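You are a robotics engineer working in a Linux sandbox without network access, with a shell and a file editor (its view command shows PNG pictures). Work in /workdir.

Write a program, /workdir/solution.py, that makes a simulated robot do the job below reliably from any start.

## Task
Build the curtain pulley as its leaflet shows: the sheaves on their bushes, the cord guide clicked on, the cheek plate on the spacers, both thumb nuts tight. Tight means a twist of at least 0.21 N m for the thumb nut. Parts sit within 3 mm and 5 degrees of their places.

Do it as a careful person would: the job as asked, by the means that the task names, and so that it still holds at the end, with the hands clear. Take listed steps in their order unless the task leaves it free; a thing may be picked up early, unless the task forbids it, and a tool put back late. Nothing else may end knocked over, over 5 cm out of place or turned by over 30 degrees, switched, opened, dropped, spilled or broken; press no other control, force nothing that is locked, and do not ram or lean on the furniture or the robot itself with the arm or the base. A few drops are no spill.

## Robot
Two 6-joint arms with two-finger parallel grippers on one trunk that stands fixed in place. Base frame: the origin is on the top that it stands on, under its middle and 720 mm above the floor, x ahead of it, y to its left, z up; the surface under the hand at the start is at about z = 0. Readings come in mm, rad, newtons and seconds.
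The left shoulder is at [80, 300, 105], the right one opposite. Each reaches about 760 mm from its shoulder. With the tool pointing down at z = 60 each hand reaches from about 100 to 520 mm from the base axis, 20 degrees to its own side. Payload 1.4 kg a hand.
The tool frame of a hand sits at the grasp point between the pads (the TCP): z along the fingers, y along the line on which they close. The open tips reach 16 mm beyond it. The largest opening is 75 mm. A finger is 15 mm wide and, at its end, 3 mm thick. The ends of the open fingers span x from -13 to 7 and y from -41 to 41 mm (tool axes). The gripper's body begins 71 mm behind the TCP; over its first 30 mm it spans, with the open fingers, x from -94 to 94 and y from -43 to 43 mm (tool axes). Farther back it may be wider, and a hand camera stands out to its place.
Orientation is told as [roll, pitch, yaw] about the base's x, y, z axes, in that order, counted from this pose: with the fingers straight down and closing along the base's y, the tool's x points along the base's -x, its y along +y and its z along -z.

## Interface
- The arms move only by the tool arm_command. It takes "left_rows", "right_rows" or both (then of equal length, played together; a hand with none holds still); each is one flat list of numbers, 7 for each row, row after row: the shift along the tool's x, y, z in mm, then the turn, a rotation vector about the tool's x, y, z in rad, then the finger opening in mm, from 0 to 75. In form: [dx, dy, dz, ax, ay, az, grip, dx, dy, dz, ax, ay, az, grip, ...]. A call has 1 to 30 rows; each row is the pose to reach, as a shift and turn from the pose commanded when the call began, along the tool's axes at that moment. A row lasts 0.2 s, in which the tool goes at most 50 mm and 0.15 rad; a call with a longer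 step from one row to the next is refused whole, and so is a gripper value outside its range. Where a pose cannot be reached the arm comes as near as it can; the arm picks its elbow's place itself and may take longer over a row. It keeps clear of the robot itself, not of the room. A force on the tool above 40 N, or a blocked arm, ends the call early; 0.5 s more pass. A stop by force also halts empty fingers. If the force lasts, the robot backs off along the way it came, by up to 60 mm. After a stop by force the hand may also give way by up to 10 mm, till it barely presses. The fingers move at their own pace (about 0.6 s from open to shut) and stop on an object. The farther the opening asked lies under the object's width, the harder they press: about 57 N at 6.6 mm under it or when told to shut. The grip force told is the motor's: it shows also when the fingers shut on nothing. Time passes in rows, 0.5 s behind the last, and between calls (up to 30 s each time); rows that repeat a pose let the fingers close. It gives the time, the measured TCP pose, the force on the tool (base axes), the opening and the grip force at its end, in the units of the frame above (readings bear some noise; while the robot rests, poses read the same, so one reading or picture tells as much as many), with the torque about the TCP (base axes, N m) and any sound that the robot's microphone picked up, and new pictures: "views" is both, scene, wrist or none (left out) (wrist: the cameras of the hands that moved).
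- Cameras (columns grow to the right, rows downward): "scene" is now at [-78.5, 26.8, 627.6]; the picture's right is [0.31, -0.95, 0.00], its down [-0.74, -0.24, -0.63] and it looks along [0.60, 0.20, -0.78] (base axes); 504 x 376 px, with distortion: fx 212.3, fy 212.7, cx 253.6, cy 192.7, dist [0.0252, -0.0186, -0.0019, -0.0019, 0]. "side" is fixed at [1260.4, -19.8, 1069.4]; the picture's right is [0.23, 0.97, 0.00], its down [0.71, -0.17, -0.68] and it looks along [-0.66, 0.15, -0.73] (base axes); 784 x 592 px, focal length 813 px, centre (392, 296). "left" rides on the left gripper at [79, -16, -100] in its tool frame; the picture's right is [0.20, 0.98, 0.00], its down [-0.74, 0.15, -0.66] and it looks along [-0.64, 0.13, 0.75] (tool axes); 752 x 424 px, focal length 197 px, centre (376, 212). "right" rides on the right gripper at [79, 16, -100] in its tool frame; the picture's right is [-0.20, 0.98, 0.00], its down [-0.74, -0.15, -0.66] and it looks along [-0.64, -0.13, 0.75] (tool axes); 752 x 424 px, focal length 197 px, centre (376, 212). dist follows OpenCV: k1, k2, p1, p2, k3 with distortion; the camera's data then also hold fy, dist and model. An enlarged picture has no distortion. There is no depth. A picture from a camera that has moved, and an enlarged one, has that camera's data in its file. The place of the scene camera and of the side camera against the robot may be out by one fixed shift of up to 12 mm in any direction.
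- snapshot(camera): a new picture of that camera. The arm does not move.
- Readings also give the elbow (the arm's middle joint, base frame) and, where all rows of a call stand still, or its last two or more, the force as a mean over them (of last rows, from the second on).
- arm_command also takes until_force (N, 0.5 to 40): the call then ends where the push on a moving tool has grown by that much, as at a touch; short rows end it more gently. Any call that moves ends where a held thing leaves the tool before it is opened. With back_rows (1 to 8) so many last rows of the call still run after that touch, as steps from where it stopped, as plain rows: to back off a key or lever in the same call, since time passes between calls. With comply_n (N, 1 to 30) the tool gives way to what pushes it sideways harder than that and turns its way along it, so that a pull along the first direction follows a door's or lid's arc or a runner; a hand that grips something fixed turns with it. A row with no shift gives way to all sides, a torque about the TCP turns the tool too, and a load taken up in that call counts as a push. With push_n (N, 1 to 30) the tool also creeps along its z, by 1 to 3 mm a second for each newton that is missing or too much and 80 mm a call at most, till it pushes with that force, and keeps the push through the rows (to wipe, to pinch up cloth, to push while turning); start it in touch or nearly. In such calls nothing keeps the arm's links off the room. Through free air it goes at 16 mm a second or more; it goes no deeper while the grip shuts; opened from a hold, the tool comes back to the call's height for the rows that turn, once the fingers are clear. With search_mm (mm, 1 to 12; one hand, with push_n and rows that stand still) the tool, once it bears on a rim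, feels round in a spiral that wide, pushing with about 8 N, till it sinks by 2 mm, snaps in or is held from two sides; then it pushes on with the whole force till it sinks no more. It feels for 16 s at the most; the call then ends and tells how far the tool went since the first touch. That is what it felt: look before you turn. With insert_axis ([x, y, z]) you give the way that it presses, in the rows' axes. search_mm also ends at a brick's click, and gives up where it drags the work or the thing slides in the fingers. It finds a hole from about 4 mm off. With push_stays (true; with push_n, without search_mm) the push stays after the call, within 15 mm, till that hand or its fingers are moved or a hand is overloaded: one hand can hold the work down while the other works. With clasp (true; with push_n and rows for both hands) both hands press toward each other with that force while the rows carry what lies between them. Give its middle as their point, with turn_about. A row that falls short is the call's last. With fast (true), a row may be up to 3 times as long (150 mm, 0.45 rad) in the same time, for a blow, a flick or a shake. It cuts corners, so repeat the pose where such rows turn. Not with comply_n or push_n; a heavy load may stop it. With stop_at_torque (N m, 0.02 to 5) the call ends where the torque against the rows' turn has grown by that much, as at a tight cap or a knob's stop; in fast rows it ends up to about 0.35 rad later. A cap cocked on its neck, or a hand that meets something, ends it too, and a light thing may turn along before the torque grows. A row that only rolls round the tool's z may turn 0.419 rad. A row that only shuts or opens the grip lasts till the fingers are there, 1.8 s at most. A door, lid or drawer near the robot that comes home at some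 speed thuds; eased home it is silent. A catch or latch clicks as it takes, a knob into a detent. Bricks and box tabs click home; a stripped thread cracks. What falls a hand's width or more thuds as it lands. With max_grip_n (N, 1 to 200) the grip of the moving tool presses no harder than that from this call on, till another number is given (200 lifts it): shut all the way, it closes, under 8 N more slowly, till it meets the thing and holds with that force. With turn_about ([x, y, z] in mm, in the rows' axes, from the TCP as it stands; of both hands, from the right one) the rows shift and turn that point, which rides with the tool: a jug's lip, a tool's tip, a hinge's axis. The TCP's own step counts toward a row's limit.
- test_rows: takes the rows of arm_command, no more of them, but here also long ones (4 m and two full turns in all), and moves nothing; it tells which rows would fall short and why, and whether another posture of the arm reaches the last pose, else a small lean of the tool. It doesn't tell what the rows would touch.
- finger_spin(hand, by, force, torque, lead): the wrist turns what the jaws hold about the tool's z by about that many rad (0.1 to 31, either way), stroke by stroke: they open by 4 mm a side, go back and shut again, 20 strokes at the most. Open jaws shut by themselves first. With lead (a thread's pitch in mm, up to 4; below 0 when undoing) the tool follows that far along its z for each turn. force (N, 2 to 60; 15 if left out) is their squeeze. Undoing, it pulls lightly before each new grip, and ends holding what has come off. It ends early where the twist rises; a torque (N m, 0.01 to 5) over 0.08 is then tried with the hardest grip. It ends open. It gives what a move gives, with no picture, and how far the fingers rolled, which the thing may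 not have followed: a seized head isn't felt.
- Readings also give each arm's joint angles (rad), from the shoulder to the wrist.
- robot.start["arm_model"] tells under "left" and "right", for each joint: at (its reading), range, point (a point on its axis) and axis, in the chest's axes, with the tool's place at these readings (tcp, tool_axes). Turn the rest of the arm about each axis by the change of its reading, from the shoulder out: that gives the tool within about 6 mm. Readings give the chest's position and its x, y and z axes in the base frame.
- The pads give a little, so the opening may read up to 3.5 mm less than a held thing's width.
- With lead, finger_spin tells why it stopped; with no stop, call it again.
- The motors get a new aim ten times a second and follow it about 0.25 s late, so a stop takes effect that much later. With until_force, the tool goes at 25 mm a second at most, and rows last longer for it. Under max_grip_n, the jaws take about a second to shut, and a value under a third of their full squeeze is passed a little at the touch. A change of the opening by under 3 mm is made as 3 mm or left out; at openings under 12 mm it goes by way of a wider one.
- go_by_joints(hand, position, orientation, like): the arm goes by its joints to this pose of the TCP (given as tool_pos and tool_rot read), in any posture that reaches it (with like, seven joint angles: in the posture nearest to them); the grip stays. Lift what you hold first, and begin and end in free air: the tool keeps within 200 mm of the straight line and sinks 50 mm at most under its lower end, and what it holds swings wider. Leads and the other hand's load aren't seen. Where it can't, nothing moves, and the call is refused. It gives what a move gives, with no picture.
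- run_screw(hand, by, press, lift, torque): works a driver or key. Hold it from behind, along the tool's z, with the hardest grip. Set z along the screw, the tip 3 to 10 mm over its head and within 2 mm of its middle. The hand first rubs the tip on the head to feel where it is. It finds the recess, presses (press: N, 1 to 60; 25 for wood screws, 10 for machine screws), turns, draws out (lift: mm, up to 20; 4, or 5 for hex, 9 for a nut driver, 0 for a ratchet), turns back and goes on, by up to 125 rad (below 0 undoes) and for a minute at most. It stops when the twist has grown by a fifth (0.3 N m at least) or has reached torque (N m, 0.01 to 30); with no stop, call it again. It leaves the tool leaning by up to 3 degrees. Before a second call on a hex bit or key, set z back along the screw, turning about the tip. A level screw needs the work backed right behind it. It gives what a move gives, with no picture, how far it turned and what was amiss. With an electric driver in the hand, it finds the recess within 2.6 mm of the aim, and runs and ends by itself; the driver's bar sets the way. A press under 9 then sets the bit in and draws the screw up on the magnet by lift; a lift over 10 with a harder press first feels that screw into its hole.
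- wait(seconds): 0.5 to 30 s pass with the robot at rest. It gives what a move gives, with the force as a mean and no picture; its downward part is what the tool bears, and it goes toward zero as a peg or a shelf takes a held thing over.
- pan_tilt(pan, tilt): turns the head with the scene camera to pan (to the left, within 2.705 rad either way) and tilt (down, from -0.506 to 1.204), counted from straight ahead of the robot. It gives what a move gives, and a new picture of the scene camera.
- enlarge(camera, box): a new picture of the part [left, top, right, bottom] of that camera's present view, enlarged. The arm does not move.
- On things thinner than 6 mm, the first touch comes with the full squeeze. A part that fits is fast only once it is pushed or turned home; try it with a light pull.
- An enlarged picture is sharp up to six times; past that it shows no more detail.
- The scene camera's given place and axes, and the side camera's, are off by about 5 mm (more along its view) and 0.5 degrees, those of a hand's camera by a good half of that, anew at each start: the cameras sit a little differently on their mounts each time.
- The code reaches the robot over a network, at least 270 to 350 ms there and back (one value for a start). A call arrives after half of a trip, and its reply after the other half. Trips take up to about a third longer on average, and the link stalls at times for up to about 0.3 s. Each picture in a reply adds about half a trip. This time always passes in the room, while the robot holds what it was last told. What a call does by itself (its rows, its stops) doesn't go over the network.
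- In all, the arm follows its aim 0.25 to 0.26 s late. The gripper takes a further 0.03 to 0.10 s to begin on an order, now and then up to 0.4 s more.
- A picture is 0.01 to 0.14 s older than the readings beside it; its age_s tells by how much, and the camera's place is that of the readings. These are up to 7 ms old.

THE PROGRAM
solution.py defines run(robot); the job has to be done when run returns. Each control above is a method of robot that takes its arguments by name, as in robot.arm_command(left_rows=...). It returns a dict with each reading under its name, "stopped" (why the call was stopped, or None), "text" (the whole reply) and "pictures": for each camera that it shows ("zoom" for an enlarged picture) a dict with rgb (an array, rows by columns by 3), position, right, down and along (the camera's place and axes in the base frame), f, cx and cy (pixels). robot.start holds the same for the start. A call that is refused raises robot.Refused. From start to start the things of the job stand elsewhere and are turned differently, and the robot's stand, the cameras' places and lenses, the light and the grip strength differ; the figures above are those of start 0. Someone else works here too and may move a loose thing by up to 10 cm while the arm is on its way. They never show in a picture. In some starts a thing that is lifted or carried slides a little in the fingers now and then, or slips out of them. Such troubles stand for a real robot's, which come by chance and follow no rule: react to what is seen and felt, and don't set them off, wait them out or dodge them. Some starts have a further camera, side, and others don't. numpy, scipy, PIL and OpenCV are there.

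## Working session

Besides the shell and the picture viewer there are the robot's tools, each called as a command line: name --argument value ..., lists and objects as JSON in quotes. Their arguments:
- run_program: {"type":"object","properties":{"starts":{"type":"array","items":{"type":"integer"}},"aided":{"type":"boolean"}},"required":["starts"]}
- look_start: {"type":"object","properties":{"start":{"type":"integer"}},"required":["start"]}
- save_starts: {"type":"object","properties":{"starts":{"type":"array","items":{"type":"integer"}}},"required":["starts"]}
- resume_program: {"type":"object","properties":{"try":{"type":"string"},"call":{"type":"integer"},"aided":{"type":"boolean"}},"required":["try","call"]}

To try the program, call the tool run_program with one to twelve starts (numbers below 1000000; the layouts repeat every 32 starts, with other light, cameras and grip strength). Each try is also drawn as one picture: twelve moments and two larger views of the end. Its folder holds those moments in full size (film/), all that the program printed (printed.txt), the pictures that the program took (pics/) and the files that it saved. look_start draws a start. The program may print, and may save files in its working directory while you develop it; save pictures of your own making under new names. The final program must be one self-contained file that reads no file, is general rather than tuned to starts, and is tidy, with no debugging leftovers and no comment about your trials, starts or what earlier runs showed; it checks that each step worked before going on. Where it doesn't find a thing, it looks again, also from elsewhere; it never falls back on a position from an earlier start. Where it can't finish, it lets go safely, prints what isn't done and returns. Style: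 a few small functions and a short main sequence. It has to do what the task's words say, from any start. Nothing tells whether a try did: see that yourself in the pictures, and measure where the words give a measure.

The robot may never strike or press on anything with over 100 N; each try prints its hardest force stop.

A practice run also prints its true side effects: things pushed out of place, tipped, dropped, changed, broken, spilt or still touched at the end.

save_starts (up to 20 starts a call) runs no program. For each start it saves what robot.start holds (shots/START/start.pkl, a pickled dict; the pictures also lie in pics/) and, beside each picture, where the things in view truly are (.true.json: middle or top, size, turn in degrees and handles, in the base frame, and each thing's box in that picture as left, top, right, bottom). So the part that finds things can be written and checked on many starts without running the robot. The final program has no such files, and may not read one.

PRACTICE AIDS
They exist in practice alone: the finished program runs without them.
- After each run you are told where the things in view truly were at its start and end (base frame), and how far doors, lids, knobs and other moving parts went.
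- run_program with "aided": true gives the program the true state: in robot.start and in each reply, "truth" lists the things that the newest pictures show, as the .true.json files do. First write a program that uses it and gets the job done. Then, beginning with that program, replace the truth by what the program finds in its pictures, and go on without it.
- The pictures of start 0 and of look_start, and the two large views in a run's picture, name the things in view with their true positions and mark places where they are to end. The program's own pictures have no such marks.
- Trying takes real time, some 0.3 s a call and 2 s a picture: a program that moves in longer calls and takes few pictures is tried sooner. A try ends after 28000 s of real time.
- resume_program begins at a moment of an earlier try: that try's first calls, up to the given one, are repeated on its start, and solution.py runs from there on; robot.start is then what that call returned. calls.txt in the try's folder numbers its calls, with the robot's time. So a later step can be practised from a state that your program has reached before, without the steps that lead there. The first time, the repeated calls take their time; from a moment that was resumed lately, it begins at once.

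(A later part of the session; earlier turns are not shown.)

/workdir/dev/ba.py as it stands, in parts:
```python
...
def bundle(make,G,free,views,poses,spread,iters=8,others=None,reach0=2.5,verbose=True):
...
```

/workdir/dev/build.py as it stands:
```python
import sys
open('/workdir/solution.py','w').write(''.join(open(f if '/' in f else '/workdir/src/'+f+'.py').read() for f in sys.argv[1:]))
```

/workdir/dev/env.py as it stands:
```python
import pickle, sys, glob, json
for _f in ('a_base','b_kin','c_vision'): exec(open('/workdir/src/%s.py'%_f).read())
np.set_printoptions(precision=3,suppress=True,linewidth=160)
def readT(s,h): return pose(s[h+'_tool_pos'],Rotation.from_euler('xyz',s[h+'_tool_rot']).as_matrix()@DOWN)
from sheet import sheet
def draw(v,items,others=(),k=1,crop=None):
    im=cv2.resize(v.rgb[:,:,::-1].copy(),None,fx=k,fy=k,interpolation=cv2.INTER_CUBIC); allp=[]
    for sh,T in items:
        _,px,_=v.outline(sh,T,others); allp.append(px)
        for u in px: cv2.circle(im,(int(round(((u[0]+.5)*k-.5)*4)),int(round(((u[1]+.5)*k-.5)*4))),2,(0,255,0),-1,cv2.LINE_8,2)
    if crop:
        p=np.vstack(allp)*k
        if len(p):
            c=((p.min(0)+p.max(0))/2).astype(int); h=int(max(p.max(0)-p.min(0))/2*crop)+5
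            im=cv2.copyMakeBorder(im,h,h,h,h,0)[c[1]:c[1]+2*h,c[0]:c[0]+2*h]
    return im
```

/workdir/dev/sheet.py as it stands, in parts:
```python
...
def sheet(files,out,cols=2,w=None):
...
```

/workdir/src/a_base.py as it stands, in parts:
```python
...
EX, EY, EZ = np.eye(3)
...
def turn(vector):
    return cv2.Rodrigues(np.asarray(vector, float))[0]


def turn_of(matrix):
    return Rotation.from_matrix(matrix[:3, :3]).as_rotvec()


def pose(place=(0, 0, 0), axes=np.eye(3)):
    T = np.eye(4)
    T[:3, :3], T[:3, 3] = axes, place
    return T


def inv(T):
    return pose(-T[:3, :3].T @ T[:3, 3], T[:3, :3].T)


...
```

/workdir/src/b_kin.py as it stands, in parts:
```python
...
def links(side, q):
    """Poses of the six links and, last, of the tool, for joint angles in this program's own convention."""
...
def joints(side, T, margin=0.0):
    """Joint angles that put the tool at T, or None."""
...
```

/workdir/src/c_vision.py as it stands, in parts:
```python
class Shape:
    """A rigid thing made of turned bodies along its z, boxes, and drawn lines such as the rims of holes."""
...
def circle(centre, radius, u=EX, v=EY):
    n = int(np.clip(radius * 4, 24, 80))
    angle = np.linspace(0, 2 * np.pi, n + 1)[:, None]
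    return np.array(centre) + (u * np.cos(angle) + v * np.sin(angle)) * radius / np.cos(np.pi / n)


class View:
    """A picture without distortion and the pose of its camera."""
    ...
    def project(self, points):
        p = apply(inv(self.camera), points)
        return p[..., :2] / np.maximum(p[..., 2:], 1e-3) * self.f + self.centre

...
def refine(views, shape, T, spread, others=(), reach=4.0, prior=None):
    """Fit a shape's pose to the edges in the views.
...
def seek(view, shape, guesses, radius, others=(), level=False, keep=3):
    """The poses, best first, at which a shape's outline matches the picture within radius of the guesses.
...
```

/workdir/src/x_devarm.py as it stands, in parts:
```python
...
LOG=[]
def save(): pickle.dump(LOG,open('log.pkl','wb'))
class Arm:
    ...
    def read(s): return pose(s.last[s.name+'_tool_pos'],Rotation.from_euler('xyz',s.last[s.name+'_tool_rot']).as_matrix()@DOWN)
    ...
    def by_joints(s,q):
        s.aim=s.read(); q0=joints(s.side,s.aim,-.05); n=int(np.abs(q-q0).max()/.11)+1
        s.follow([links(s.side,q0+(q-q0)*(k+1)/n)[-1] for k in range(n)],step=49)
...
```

View /workdir/dev/s.png

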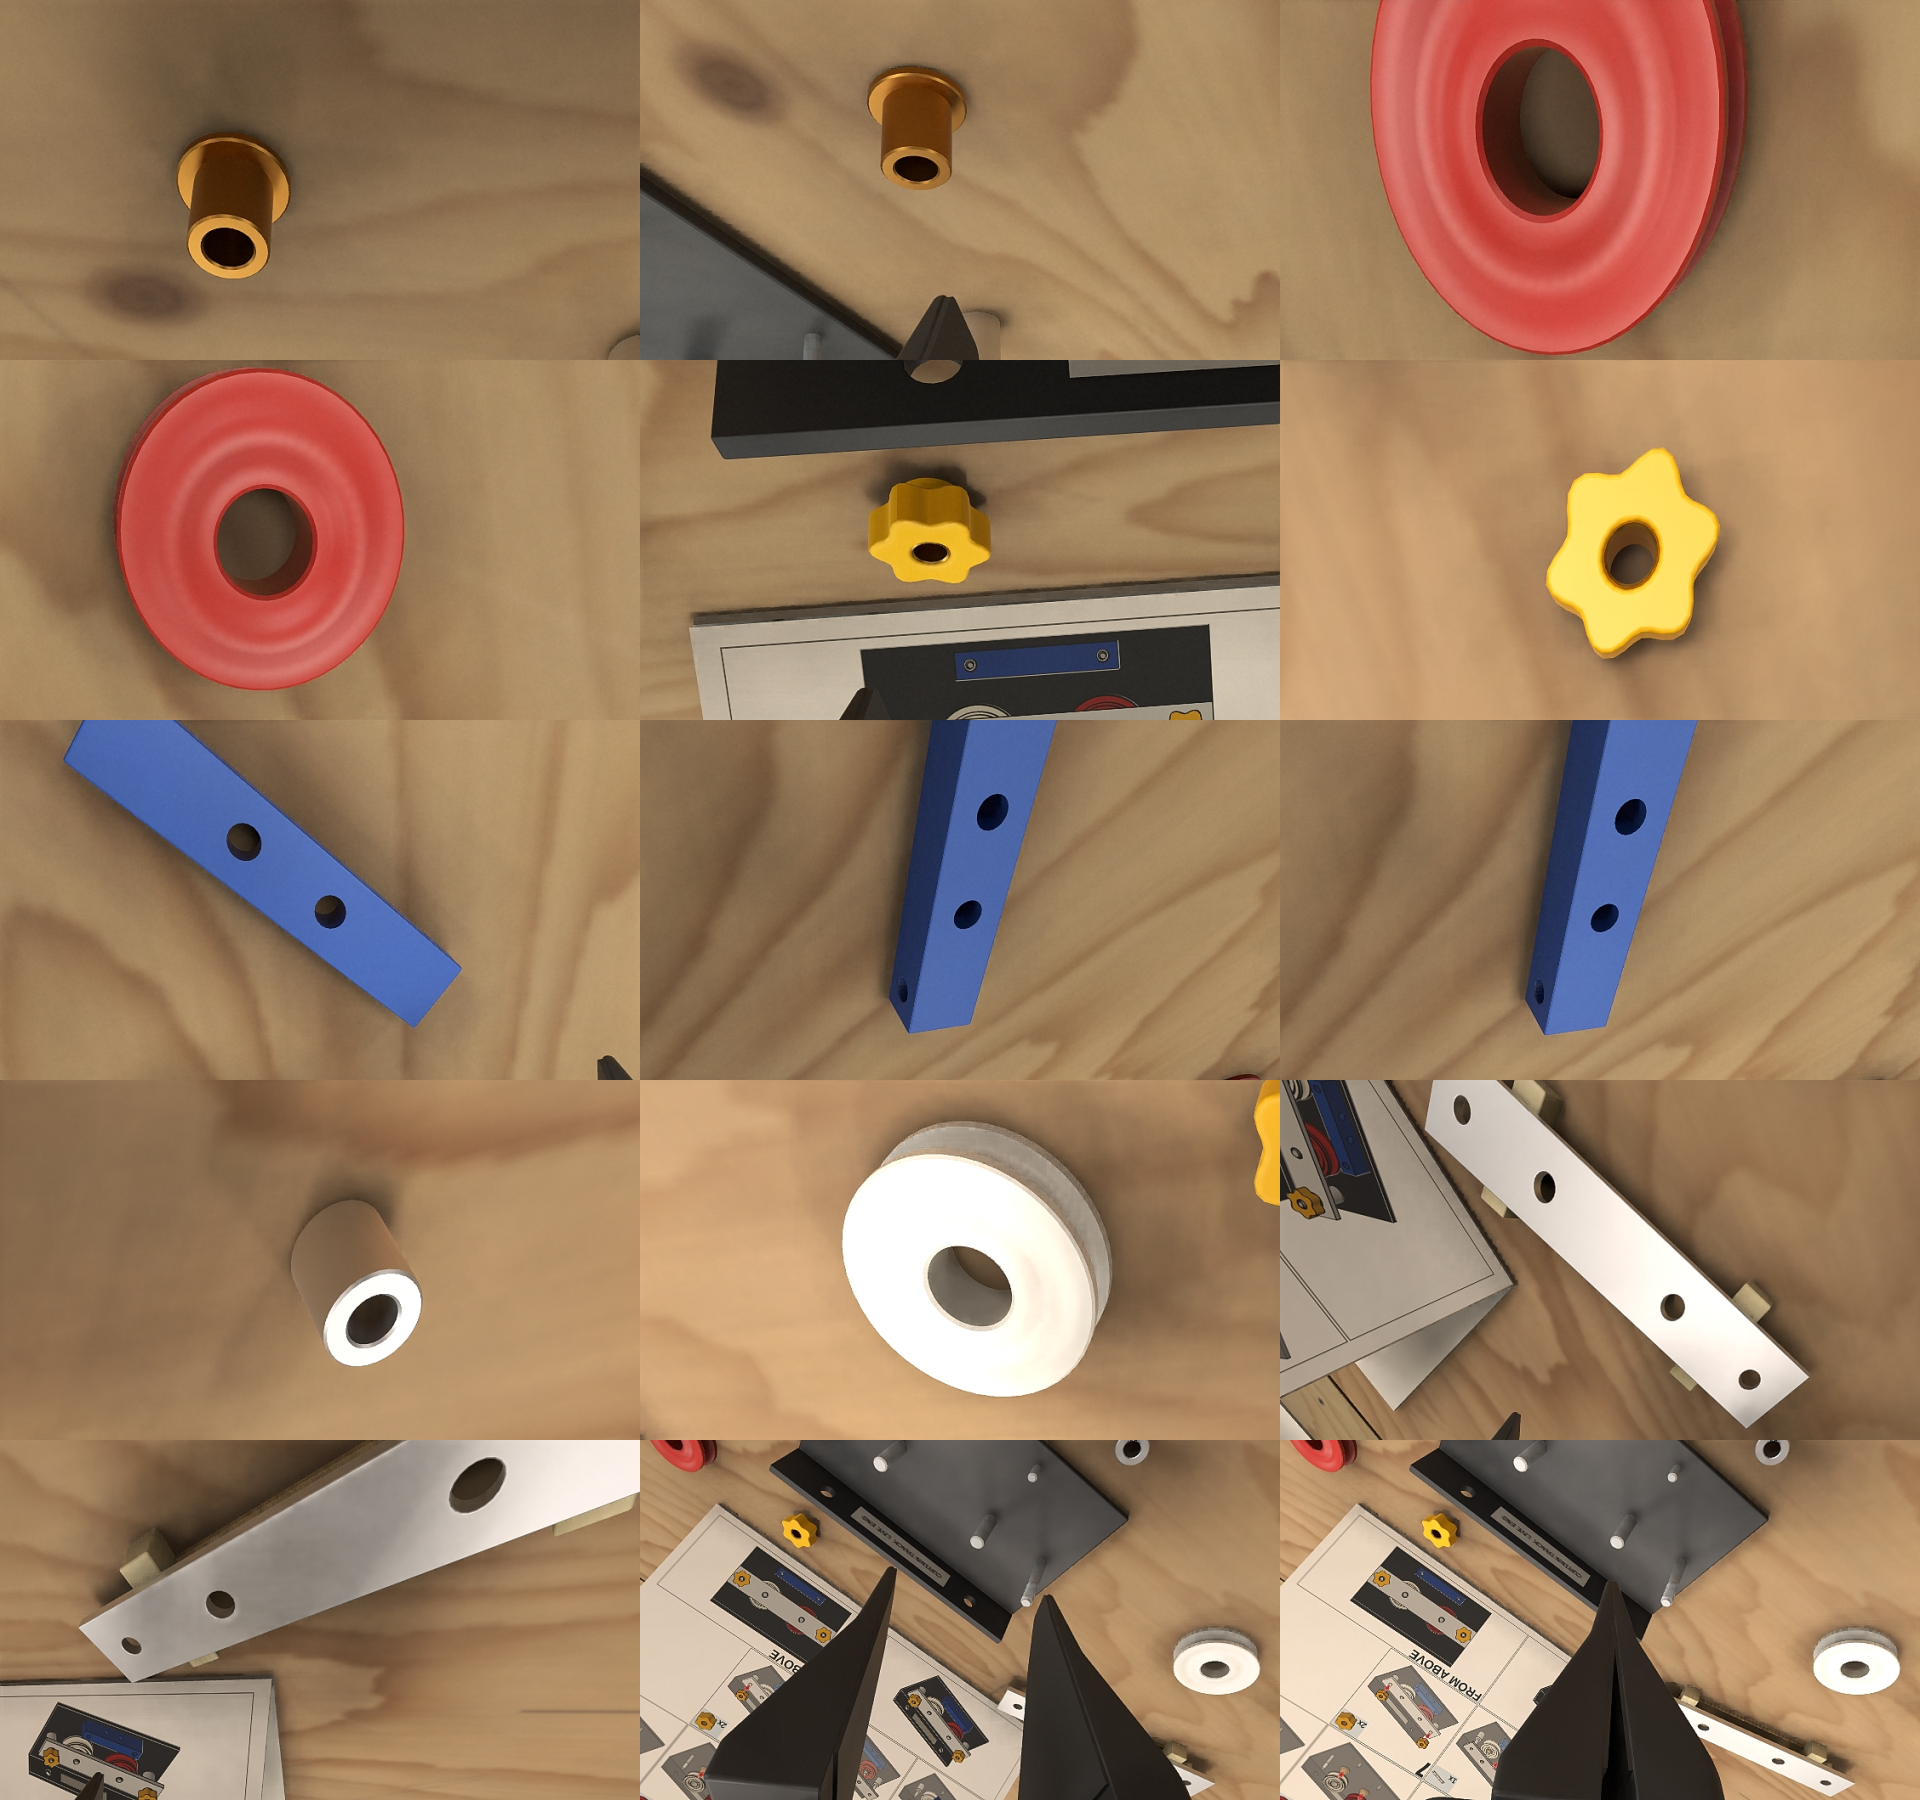

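```bash
cd /workdir/dev; cat > geo3.py <<'E'
from ba import *
from geo_frame import L as L6
from scipy.optimize import least_squares
fr=Shape([((s*x,y),[(r,8),(r,z-c),(r-1,z)]) for s in(-1,1) for x,y,r,z,c in((92,0,4,58,2),(41,0,5,40,1),(42,-53,3,22,1))],[((-109.7,-67.8,2),(109.7,66,7.8)),((-109.7,60.1,7.8),(109.7,66,41.6))])
F=pose((360,-30,0),turn(-EZ*np.pi/2)); P=pickle.load(open('ff2.pkl','rb'))
def cam(x,side,q,M):
    B=pose((60,300*side,0)); x=x.reshape(3,6)
    return B@pose(x[2,:3],turn(x[2,3:]/100))@inv(B)@links(side,q+x[0]/100)[-1]@M@pose(x[1,:3],turn(x[1,3:]/100))
def qm(e,v):
    side=1 if e['cam']=='left' else -1; Tr=readT(e['state'],e['cam']); return side,joints(side,Tr,-.1),inv(Tr)@v.told
import os
if not os.path.exists('cal1.pkl'):
  X={}
  for h in('left','right'):
    D=[]
    for e,T in zip(L6,P):
        if e['cam']==h: v=View(e['pic']); D.append([qm(e,v),F@inv(T)@v.told,v])
    for rnd in range(2):
        def res(x):
            r=[]
            for a,C,v in D:
                Tp=cam(x,*a)@inv(a[2]); Tt=C@inv(a[2]); r.append(np.r_[Tp[:3,3]-Tt[:3,3],np.degrees(turn_of(Tp[:3,:3]@Tt[:3,:3].T))*3])
            return np.r_[np.ravel(r),x*.05]
        x=least_squares(res,np.zeros(18),loss='cauchy',f_scale=.5).x
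        for d in D:
            v=d[2]; v.camera=cam(x,*d[0]); T,a,_=refine([v],fr,F,[20,20,20,.1,.1,.1],reach=2); d[1]=F@inv(T)@v.camera
    X[h]=x
  pickle.dump(X,open('cal1.pkl','wb'))
X=pickle.load(open('cal1.pkl','rb'))
L=pickle.load(open('../runs/007_start1/log.pkl','rb'))
def star(r0,amp,z,k=1.0):
    a=np.linspace(0,2*np.pi,73); r=r0+amp*np.cos(6*a)+k*np.cos(12*a); return np.c_[r*np.cos(a),r*np.sin(a),0*a+z]
specs={
'bronze bush':(dict(fr=13,f0=.4,f1=2.6,r=9,h=23.4,hr=5.5,ht=24),lambda g:Shape([((0,0),[(g['fr'],g['f0']),(g['fr'],g['f1'])]),((0,0),[(g['r'],g['f1']+.4),(g['r'],g['h'])])],[],[circle((0,0,g['ht']),g['hr'])],step=.6),['f0','f1','r','h','hr','ht']),
'red sheave wheel':(dict(r=28.5,z0=1,z1=17.5,hr=9.6,ht=17.5),lambda g:Shape([((0,0),[(g['r'],g['z0']),(22,g['z0']+4),(22,g['z1']-4),(g['r'],g['z1'])])],[],[circle((0,0,g['ht']),g['hr'])],step=.6),['z0','hr','ht','r']),
'spacer sleeve':(dict(r=9,z0=.5,h=23.4,tr=8.4,hr=5,ht=24),lambda g:Shape([((0,0),[(g['r'],g['z0']),(g['r'],g['h']),(g['tr'],24)])],[],[circle((0,0,g['ht']),g['hr'])],step=.6),['z0','h','tr','hr','r']),
'thumb nut':(dict(r0=14,amp=1.6,k=0,z0=7,z1=17.6,hr=4.5,cr=8),lambda g:Shape([((0,0),[(g['cr'],0),(g['cr'],g['z0']-1)])],[],[star(g['r0'],g['amp'],g['z1'],g['k']),circle((0,0,18),g['hr'])],step=.6),['r0','amp','k','hr']),
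'cord guide':(dict(l=52,w=9,z0=0,z1=22,cx=14,cz=11,cr=4,px=42,pr=3.2),lambda g:Shape([],[((-g['l'],-g['w'],g['z0']),(g['l'],g['w'],g['z1']))],[circle((s*g['cx'],t*g['w'],g['cz']),g['cr'],EX,EZ) for s in(-1,1) for t in(-1,1)]+[circle((s*g['px'],0,z),g['pr']) for s in(-1,1) for z in(g['z0'],g['z1'])],step=.6),['w','z1','cx','cz','cr','px','pr']),
'cheek plate':(dict(l=110,w=19,t=6,ax=41,ar=6,sx=92,sr=5),lambda g:Shape([],[((-g['l'],-g['w'],0),(g['l'],g['w'],g['t']))],[circle((s*g[k+'x'],0,g['t']),g[k+'r']) for s in(-1,1) for k in 'as']),['w','ax','ar','sx','sr'])}
specs['white sheave wheel']=specs['red sheave wheel']
if __name__=='__main__':
  ims=[]
  for name,(G,make,free) in specs.items():
    V=[];PP=[];sh=make(G)
    for e in L:
        if e['tag']!=name: continue
        v=View(e['pic']); v.camera=cam(X[e['cam']],*qm(e,v)); t=e['truth']
        T=pose(t['centre'],turn(EZ*np.radians(t['yaw']))@turn(EX*np.radians(t['tilt'])))@pose((0,0,-t['size'][2]/2))
        gs=[T@pose(axes=turn(EZ*a)) for a in (np.arange(6)*np.pi/18 if 'nut' in name else [0])]
        U,s,_=max((refine([v],sh,U,[5,5,5,.01,.01,.1],reach=2) for U in seek(v,sh,gs,8,level=True)),key=lambda r:r[1])
        V.append(v);PP.append(U)
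    G,PP=bundle(make,G,free,V,PP,[1,1,1,.003,.003,.05],reach0=1.2)
    print(name,np.array([(U@pose((0,0,t['size'][2]/2)))[:3,3]-t['centre'] for U in PP[-6:]]).T, [round(np.degrees(np.arctan2(U[1,0],U[0,0]))-t['yaw']) for U in PP[-3:]])
    ims+=[draw(V[i],[(make(G),PP[i])],k=2,crop=1.1) for i in(0,3)]
  sheet(ims[:12],'s.png',4,450)
E
python3 geo3.py
```

```text
score 0.854 {'fr': 13.0, 'f0': 0.56, 'f1': 2.61, 'r': 8.97, 'h': 23.27, 'hr': 5.53, 'ht': 22.99}
bronze bush [[-0.696  0.12  -0.491  0.089 -1.313  3.374]
 [ 0.17  -0.526 -0.044 -0.075  0.606  0.382]
 [-0.07  -0.966 -0.35  -0.26   0.793 -6.605]] [0, -1, -2]
score 0.588 {'r': 28.35, 'z0': 0.74, 'z1': 17.5, 'hr': 9.54, 'ht': 17.17}
red sheave wheel [[ 1.984  1.897  0.675  1.433  0.567  0.693]
 [-1.427 -2.248 -0.313 -2.496 -2.22  -0.751]
 [-0.586 -1.526  1.573  1.105  0.899  0.808]] [0, 1, 0]
score 0.947 {'r': 8.92, 'z0': 0.67, 'h': 23.42, 'tr': 8.43, 'hr': 4.99, 'ht': 24.0}
spacer sleeve [[-0.26  -0.635 -0.025  0.043  0.508 -0.857]
 [ 1.022  1.233  3.318 -0.041  1.257  0.729]
 [ 2.743  3.042  3.004  2.737  3.566  2.701]] [-1, -1, -1]
score 0.637 {'r0': 13.87, 'amp': 1.71, 'k': 0.01, 'z0': 7.0, 'z1': 17.6, 'hr': 4.71, 'cr': 8.0}
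thumb nut [[-1.491 -0.7   -1.493 -0.546 -1.987 -0.914]
 [ 1.127  1.322  2.82   2.919  1.302  1.587]
 [ 3.21   6.142  3.266  3.637  3.319  3.319]] [0, 0, 0]
score 0.954 {'l': 52.0, 'w': 8.81, 'z0': 0.0, 'z1': 21.77, 'cx': 13.06, 'cz': 11.06, 'cr': 4.09, 'px': 42.12, 'pr': 3.63}
cord guide [[-2.549  0.141  0.444  0.047  0.2    0.267]
 [ 1.478 -0.745 -0.418 -0.48  -1.053 -0.959]
 [-0.259  1.021  1.025  0.866  0.778  0.108]] [0, 0, 0]
score 0.988 {'l': 110.0, 'w': 18.88, 't': 6.0, 'ax': 41.12, 'ar': 5.97, 'sx': 92.16, 'sr': 4.92}
cheek plate [[ 0.335  0.79   0.122  0.415  0.763  0.227]
 [ 1.327 -0.255  1.26   1.249 -0.903  1.365]
 [ 0.919  0.15   0.26   0.409 -0.847  0.674]] [0, 0, 0]
score 0.588 {'r': 28.69, 'z0': 0.59, 'z1': 17.5, 'hr': 9.52, 'ht': 17.19}
white sheave wheel [[ 0.373  1.028  2.072  0.823  0.54   0.355]
 [ 0.633 -0.771  0.622  1.435  0.73  -0.153]
 [-0.839 -0.884 -0.733 -0.943 -1.073 -0.726]] [2, 0, 0]
```

View /workdir/dev/s.png

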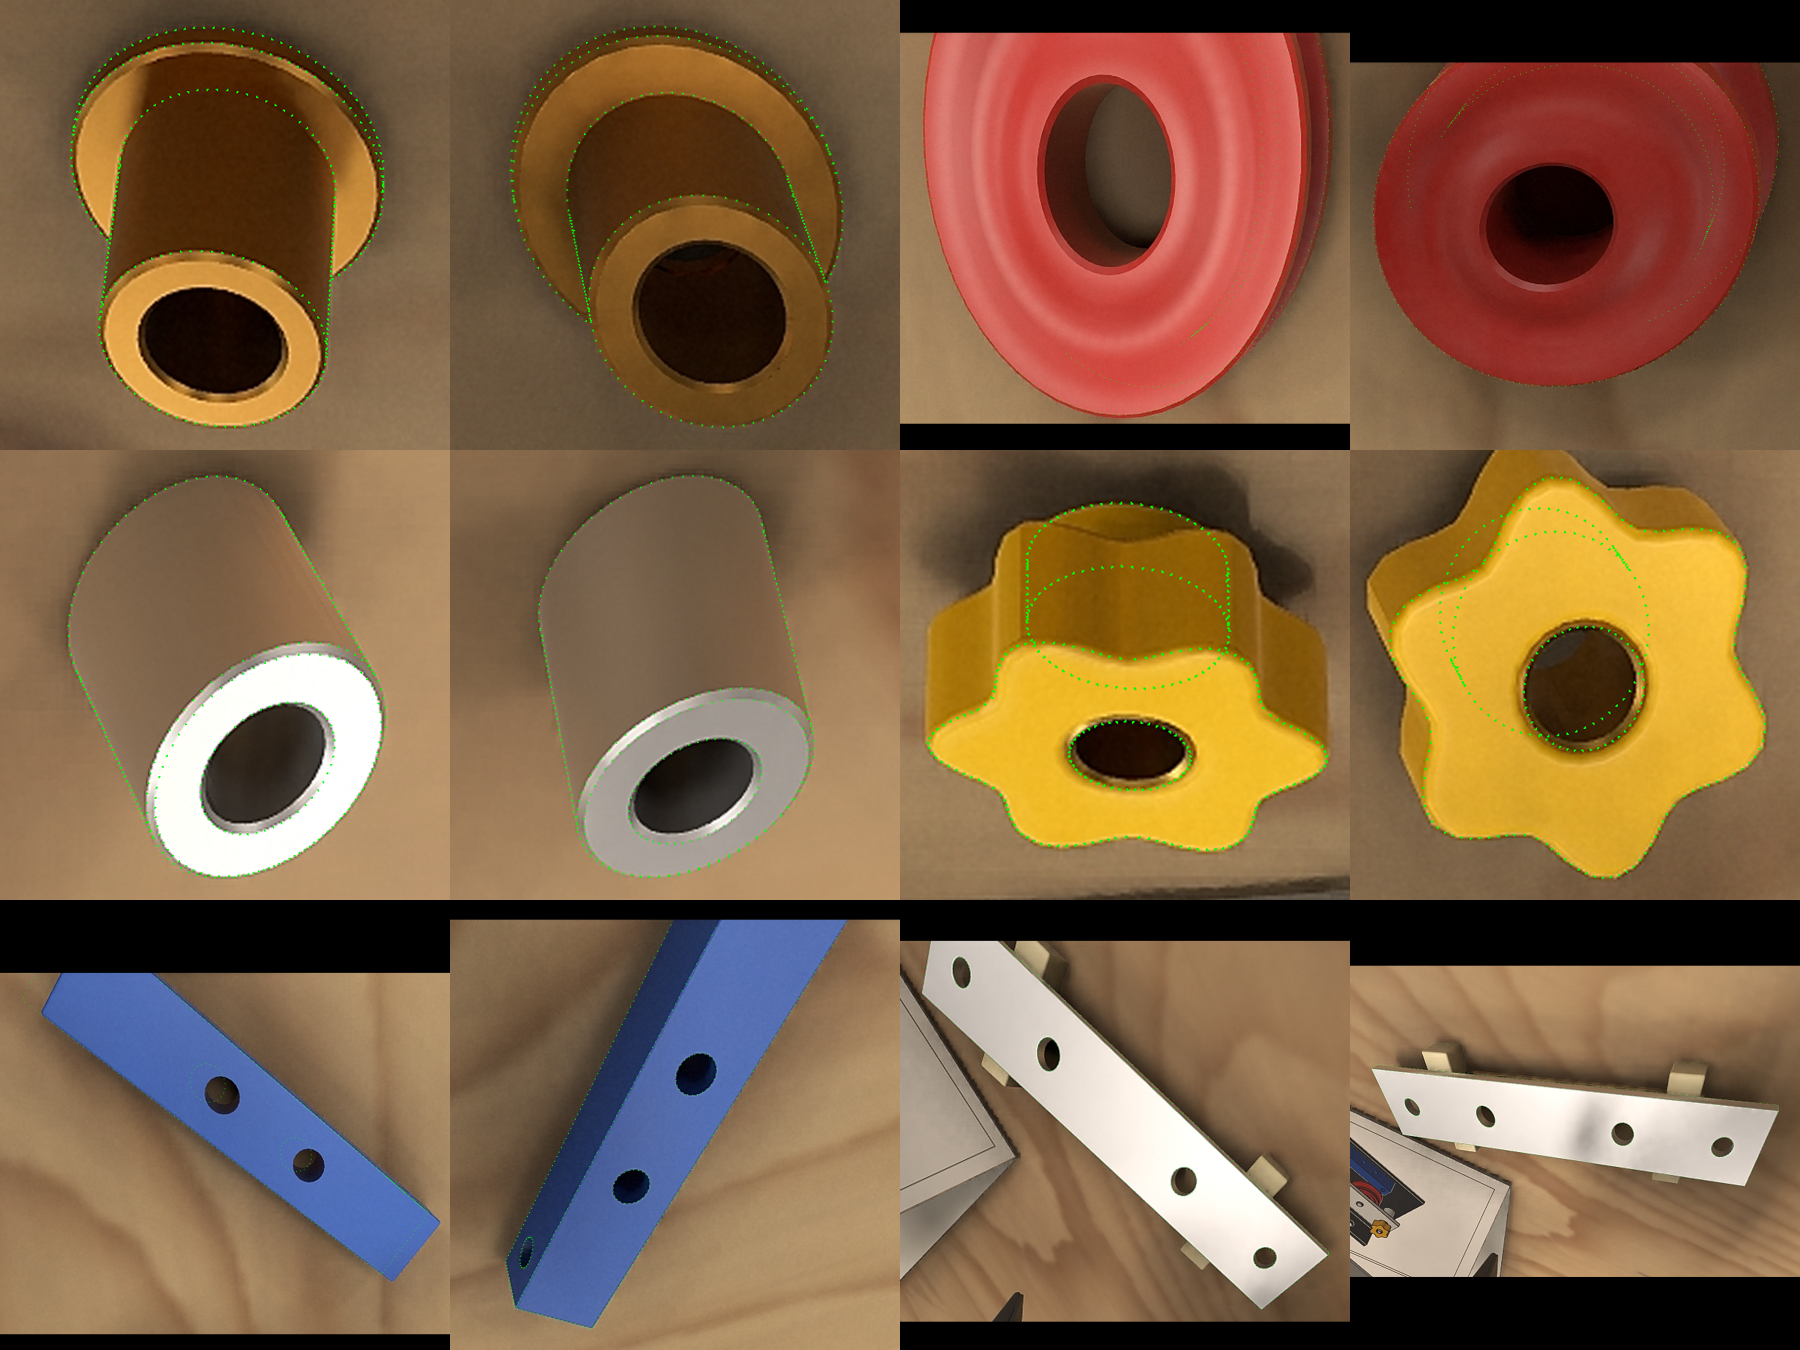

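```bash
cd /workdir
cat > src/x_survey.py <<'E'

def panorama(robot, times=5.0):
    wide = robot.pan_tilt(pan=0.0, tilt=1.0)["pictures"]["scene"]
    view = View(wide)
    grid = np.stack(np.meshgrid(np.arange(-20, 821, 20), np.arange(-620, 621, 20), [10]), -1).reshape(-1, 3)
    grid = grid[np.hypot(grid[:, 0] - 60, np.abs(grid[:, 1]) - 300) < 760]
    pixels = np.clip(view.project(grid), 0, view.size - 1)
    tile = (view.size / times).astype(int)
    low = pixels.min(0).astype(int)
    cells = np.unique(((pixels - low) // (tile - 3)).astype(int), axis=0)
    tiles=[]
    for cell in cells:
        corner = np.minimum(low + cell * (tile - 3), view.size - tile)
        tiles.append(robot.enlarge(camera="scene", box=[int(a) for a in (*corner, *(corner + tile))])["pictures"]["zoom"])
    return wide,tiles
def run(robot):
    L,R=Arm(robot,'left'),Arm(robot,'right')
    for a in (L,R):
        q=joints(a.side,a.read(),-.1)
        a.by_joints(np.array([q[0],-0.3,1.9,1.45,0,0])); a.by_joints(np.array([1.7*a.side,-0.3,1.9,1.45,0,0]))
    w,t=panorama(robot); LOG.append((w,t)); save(); print(len(t))
E
python3 dev/build.py a_base b_kin c_vision x_devarm x_survey
```

```text
(no output)
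```

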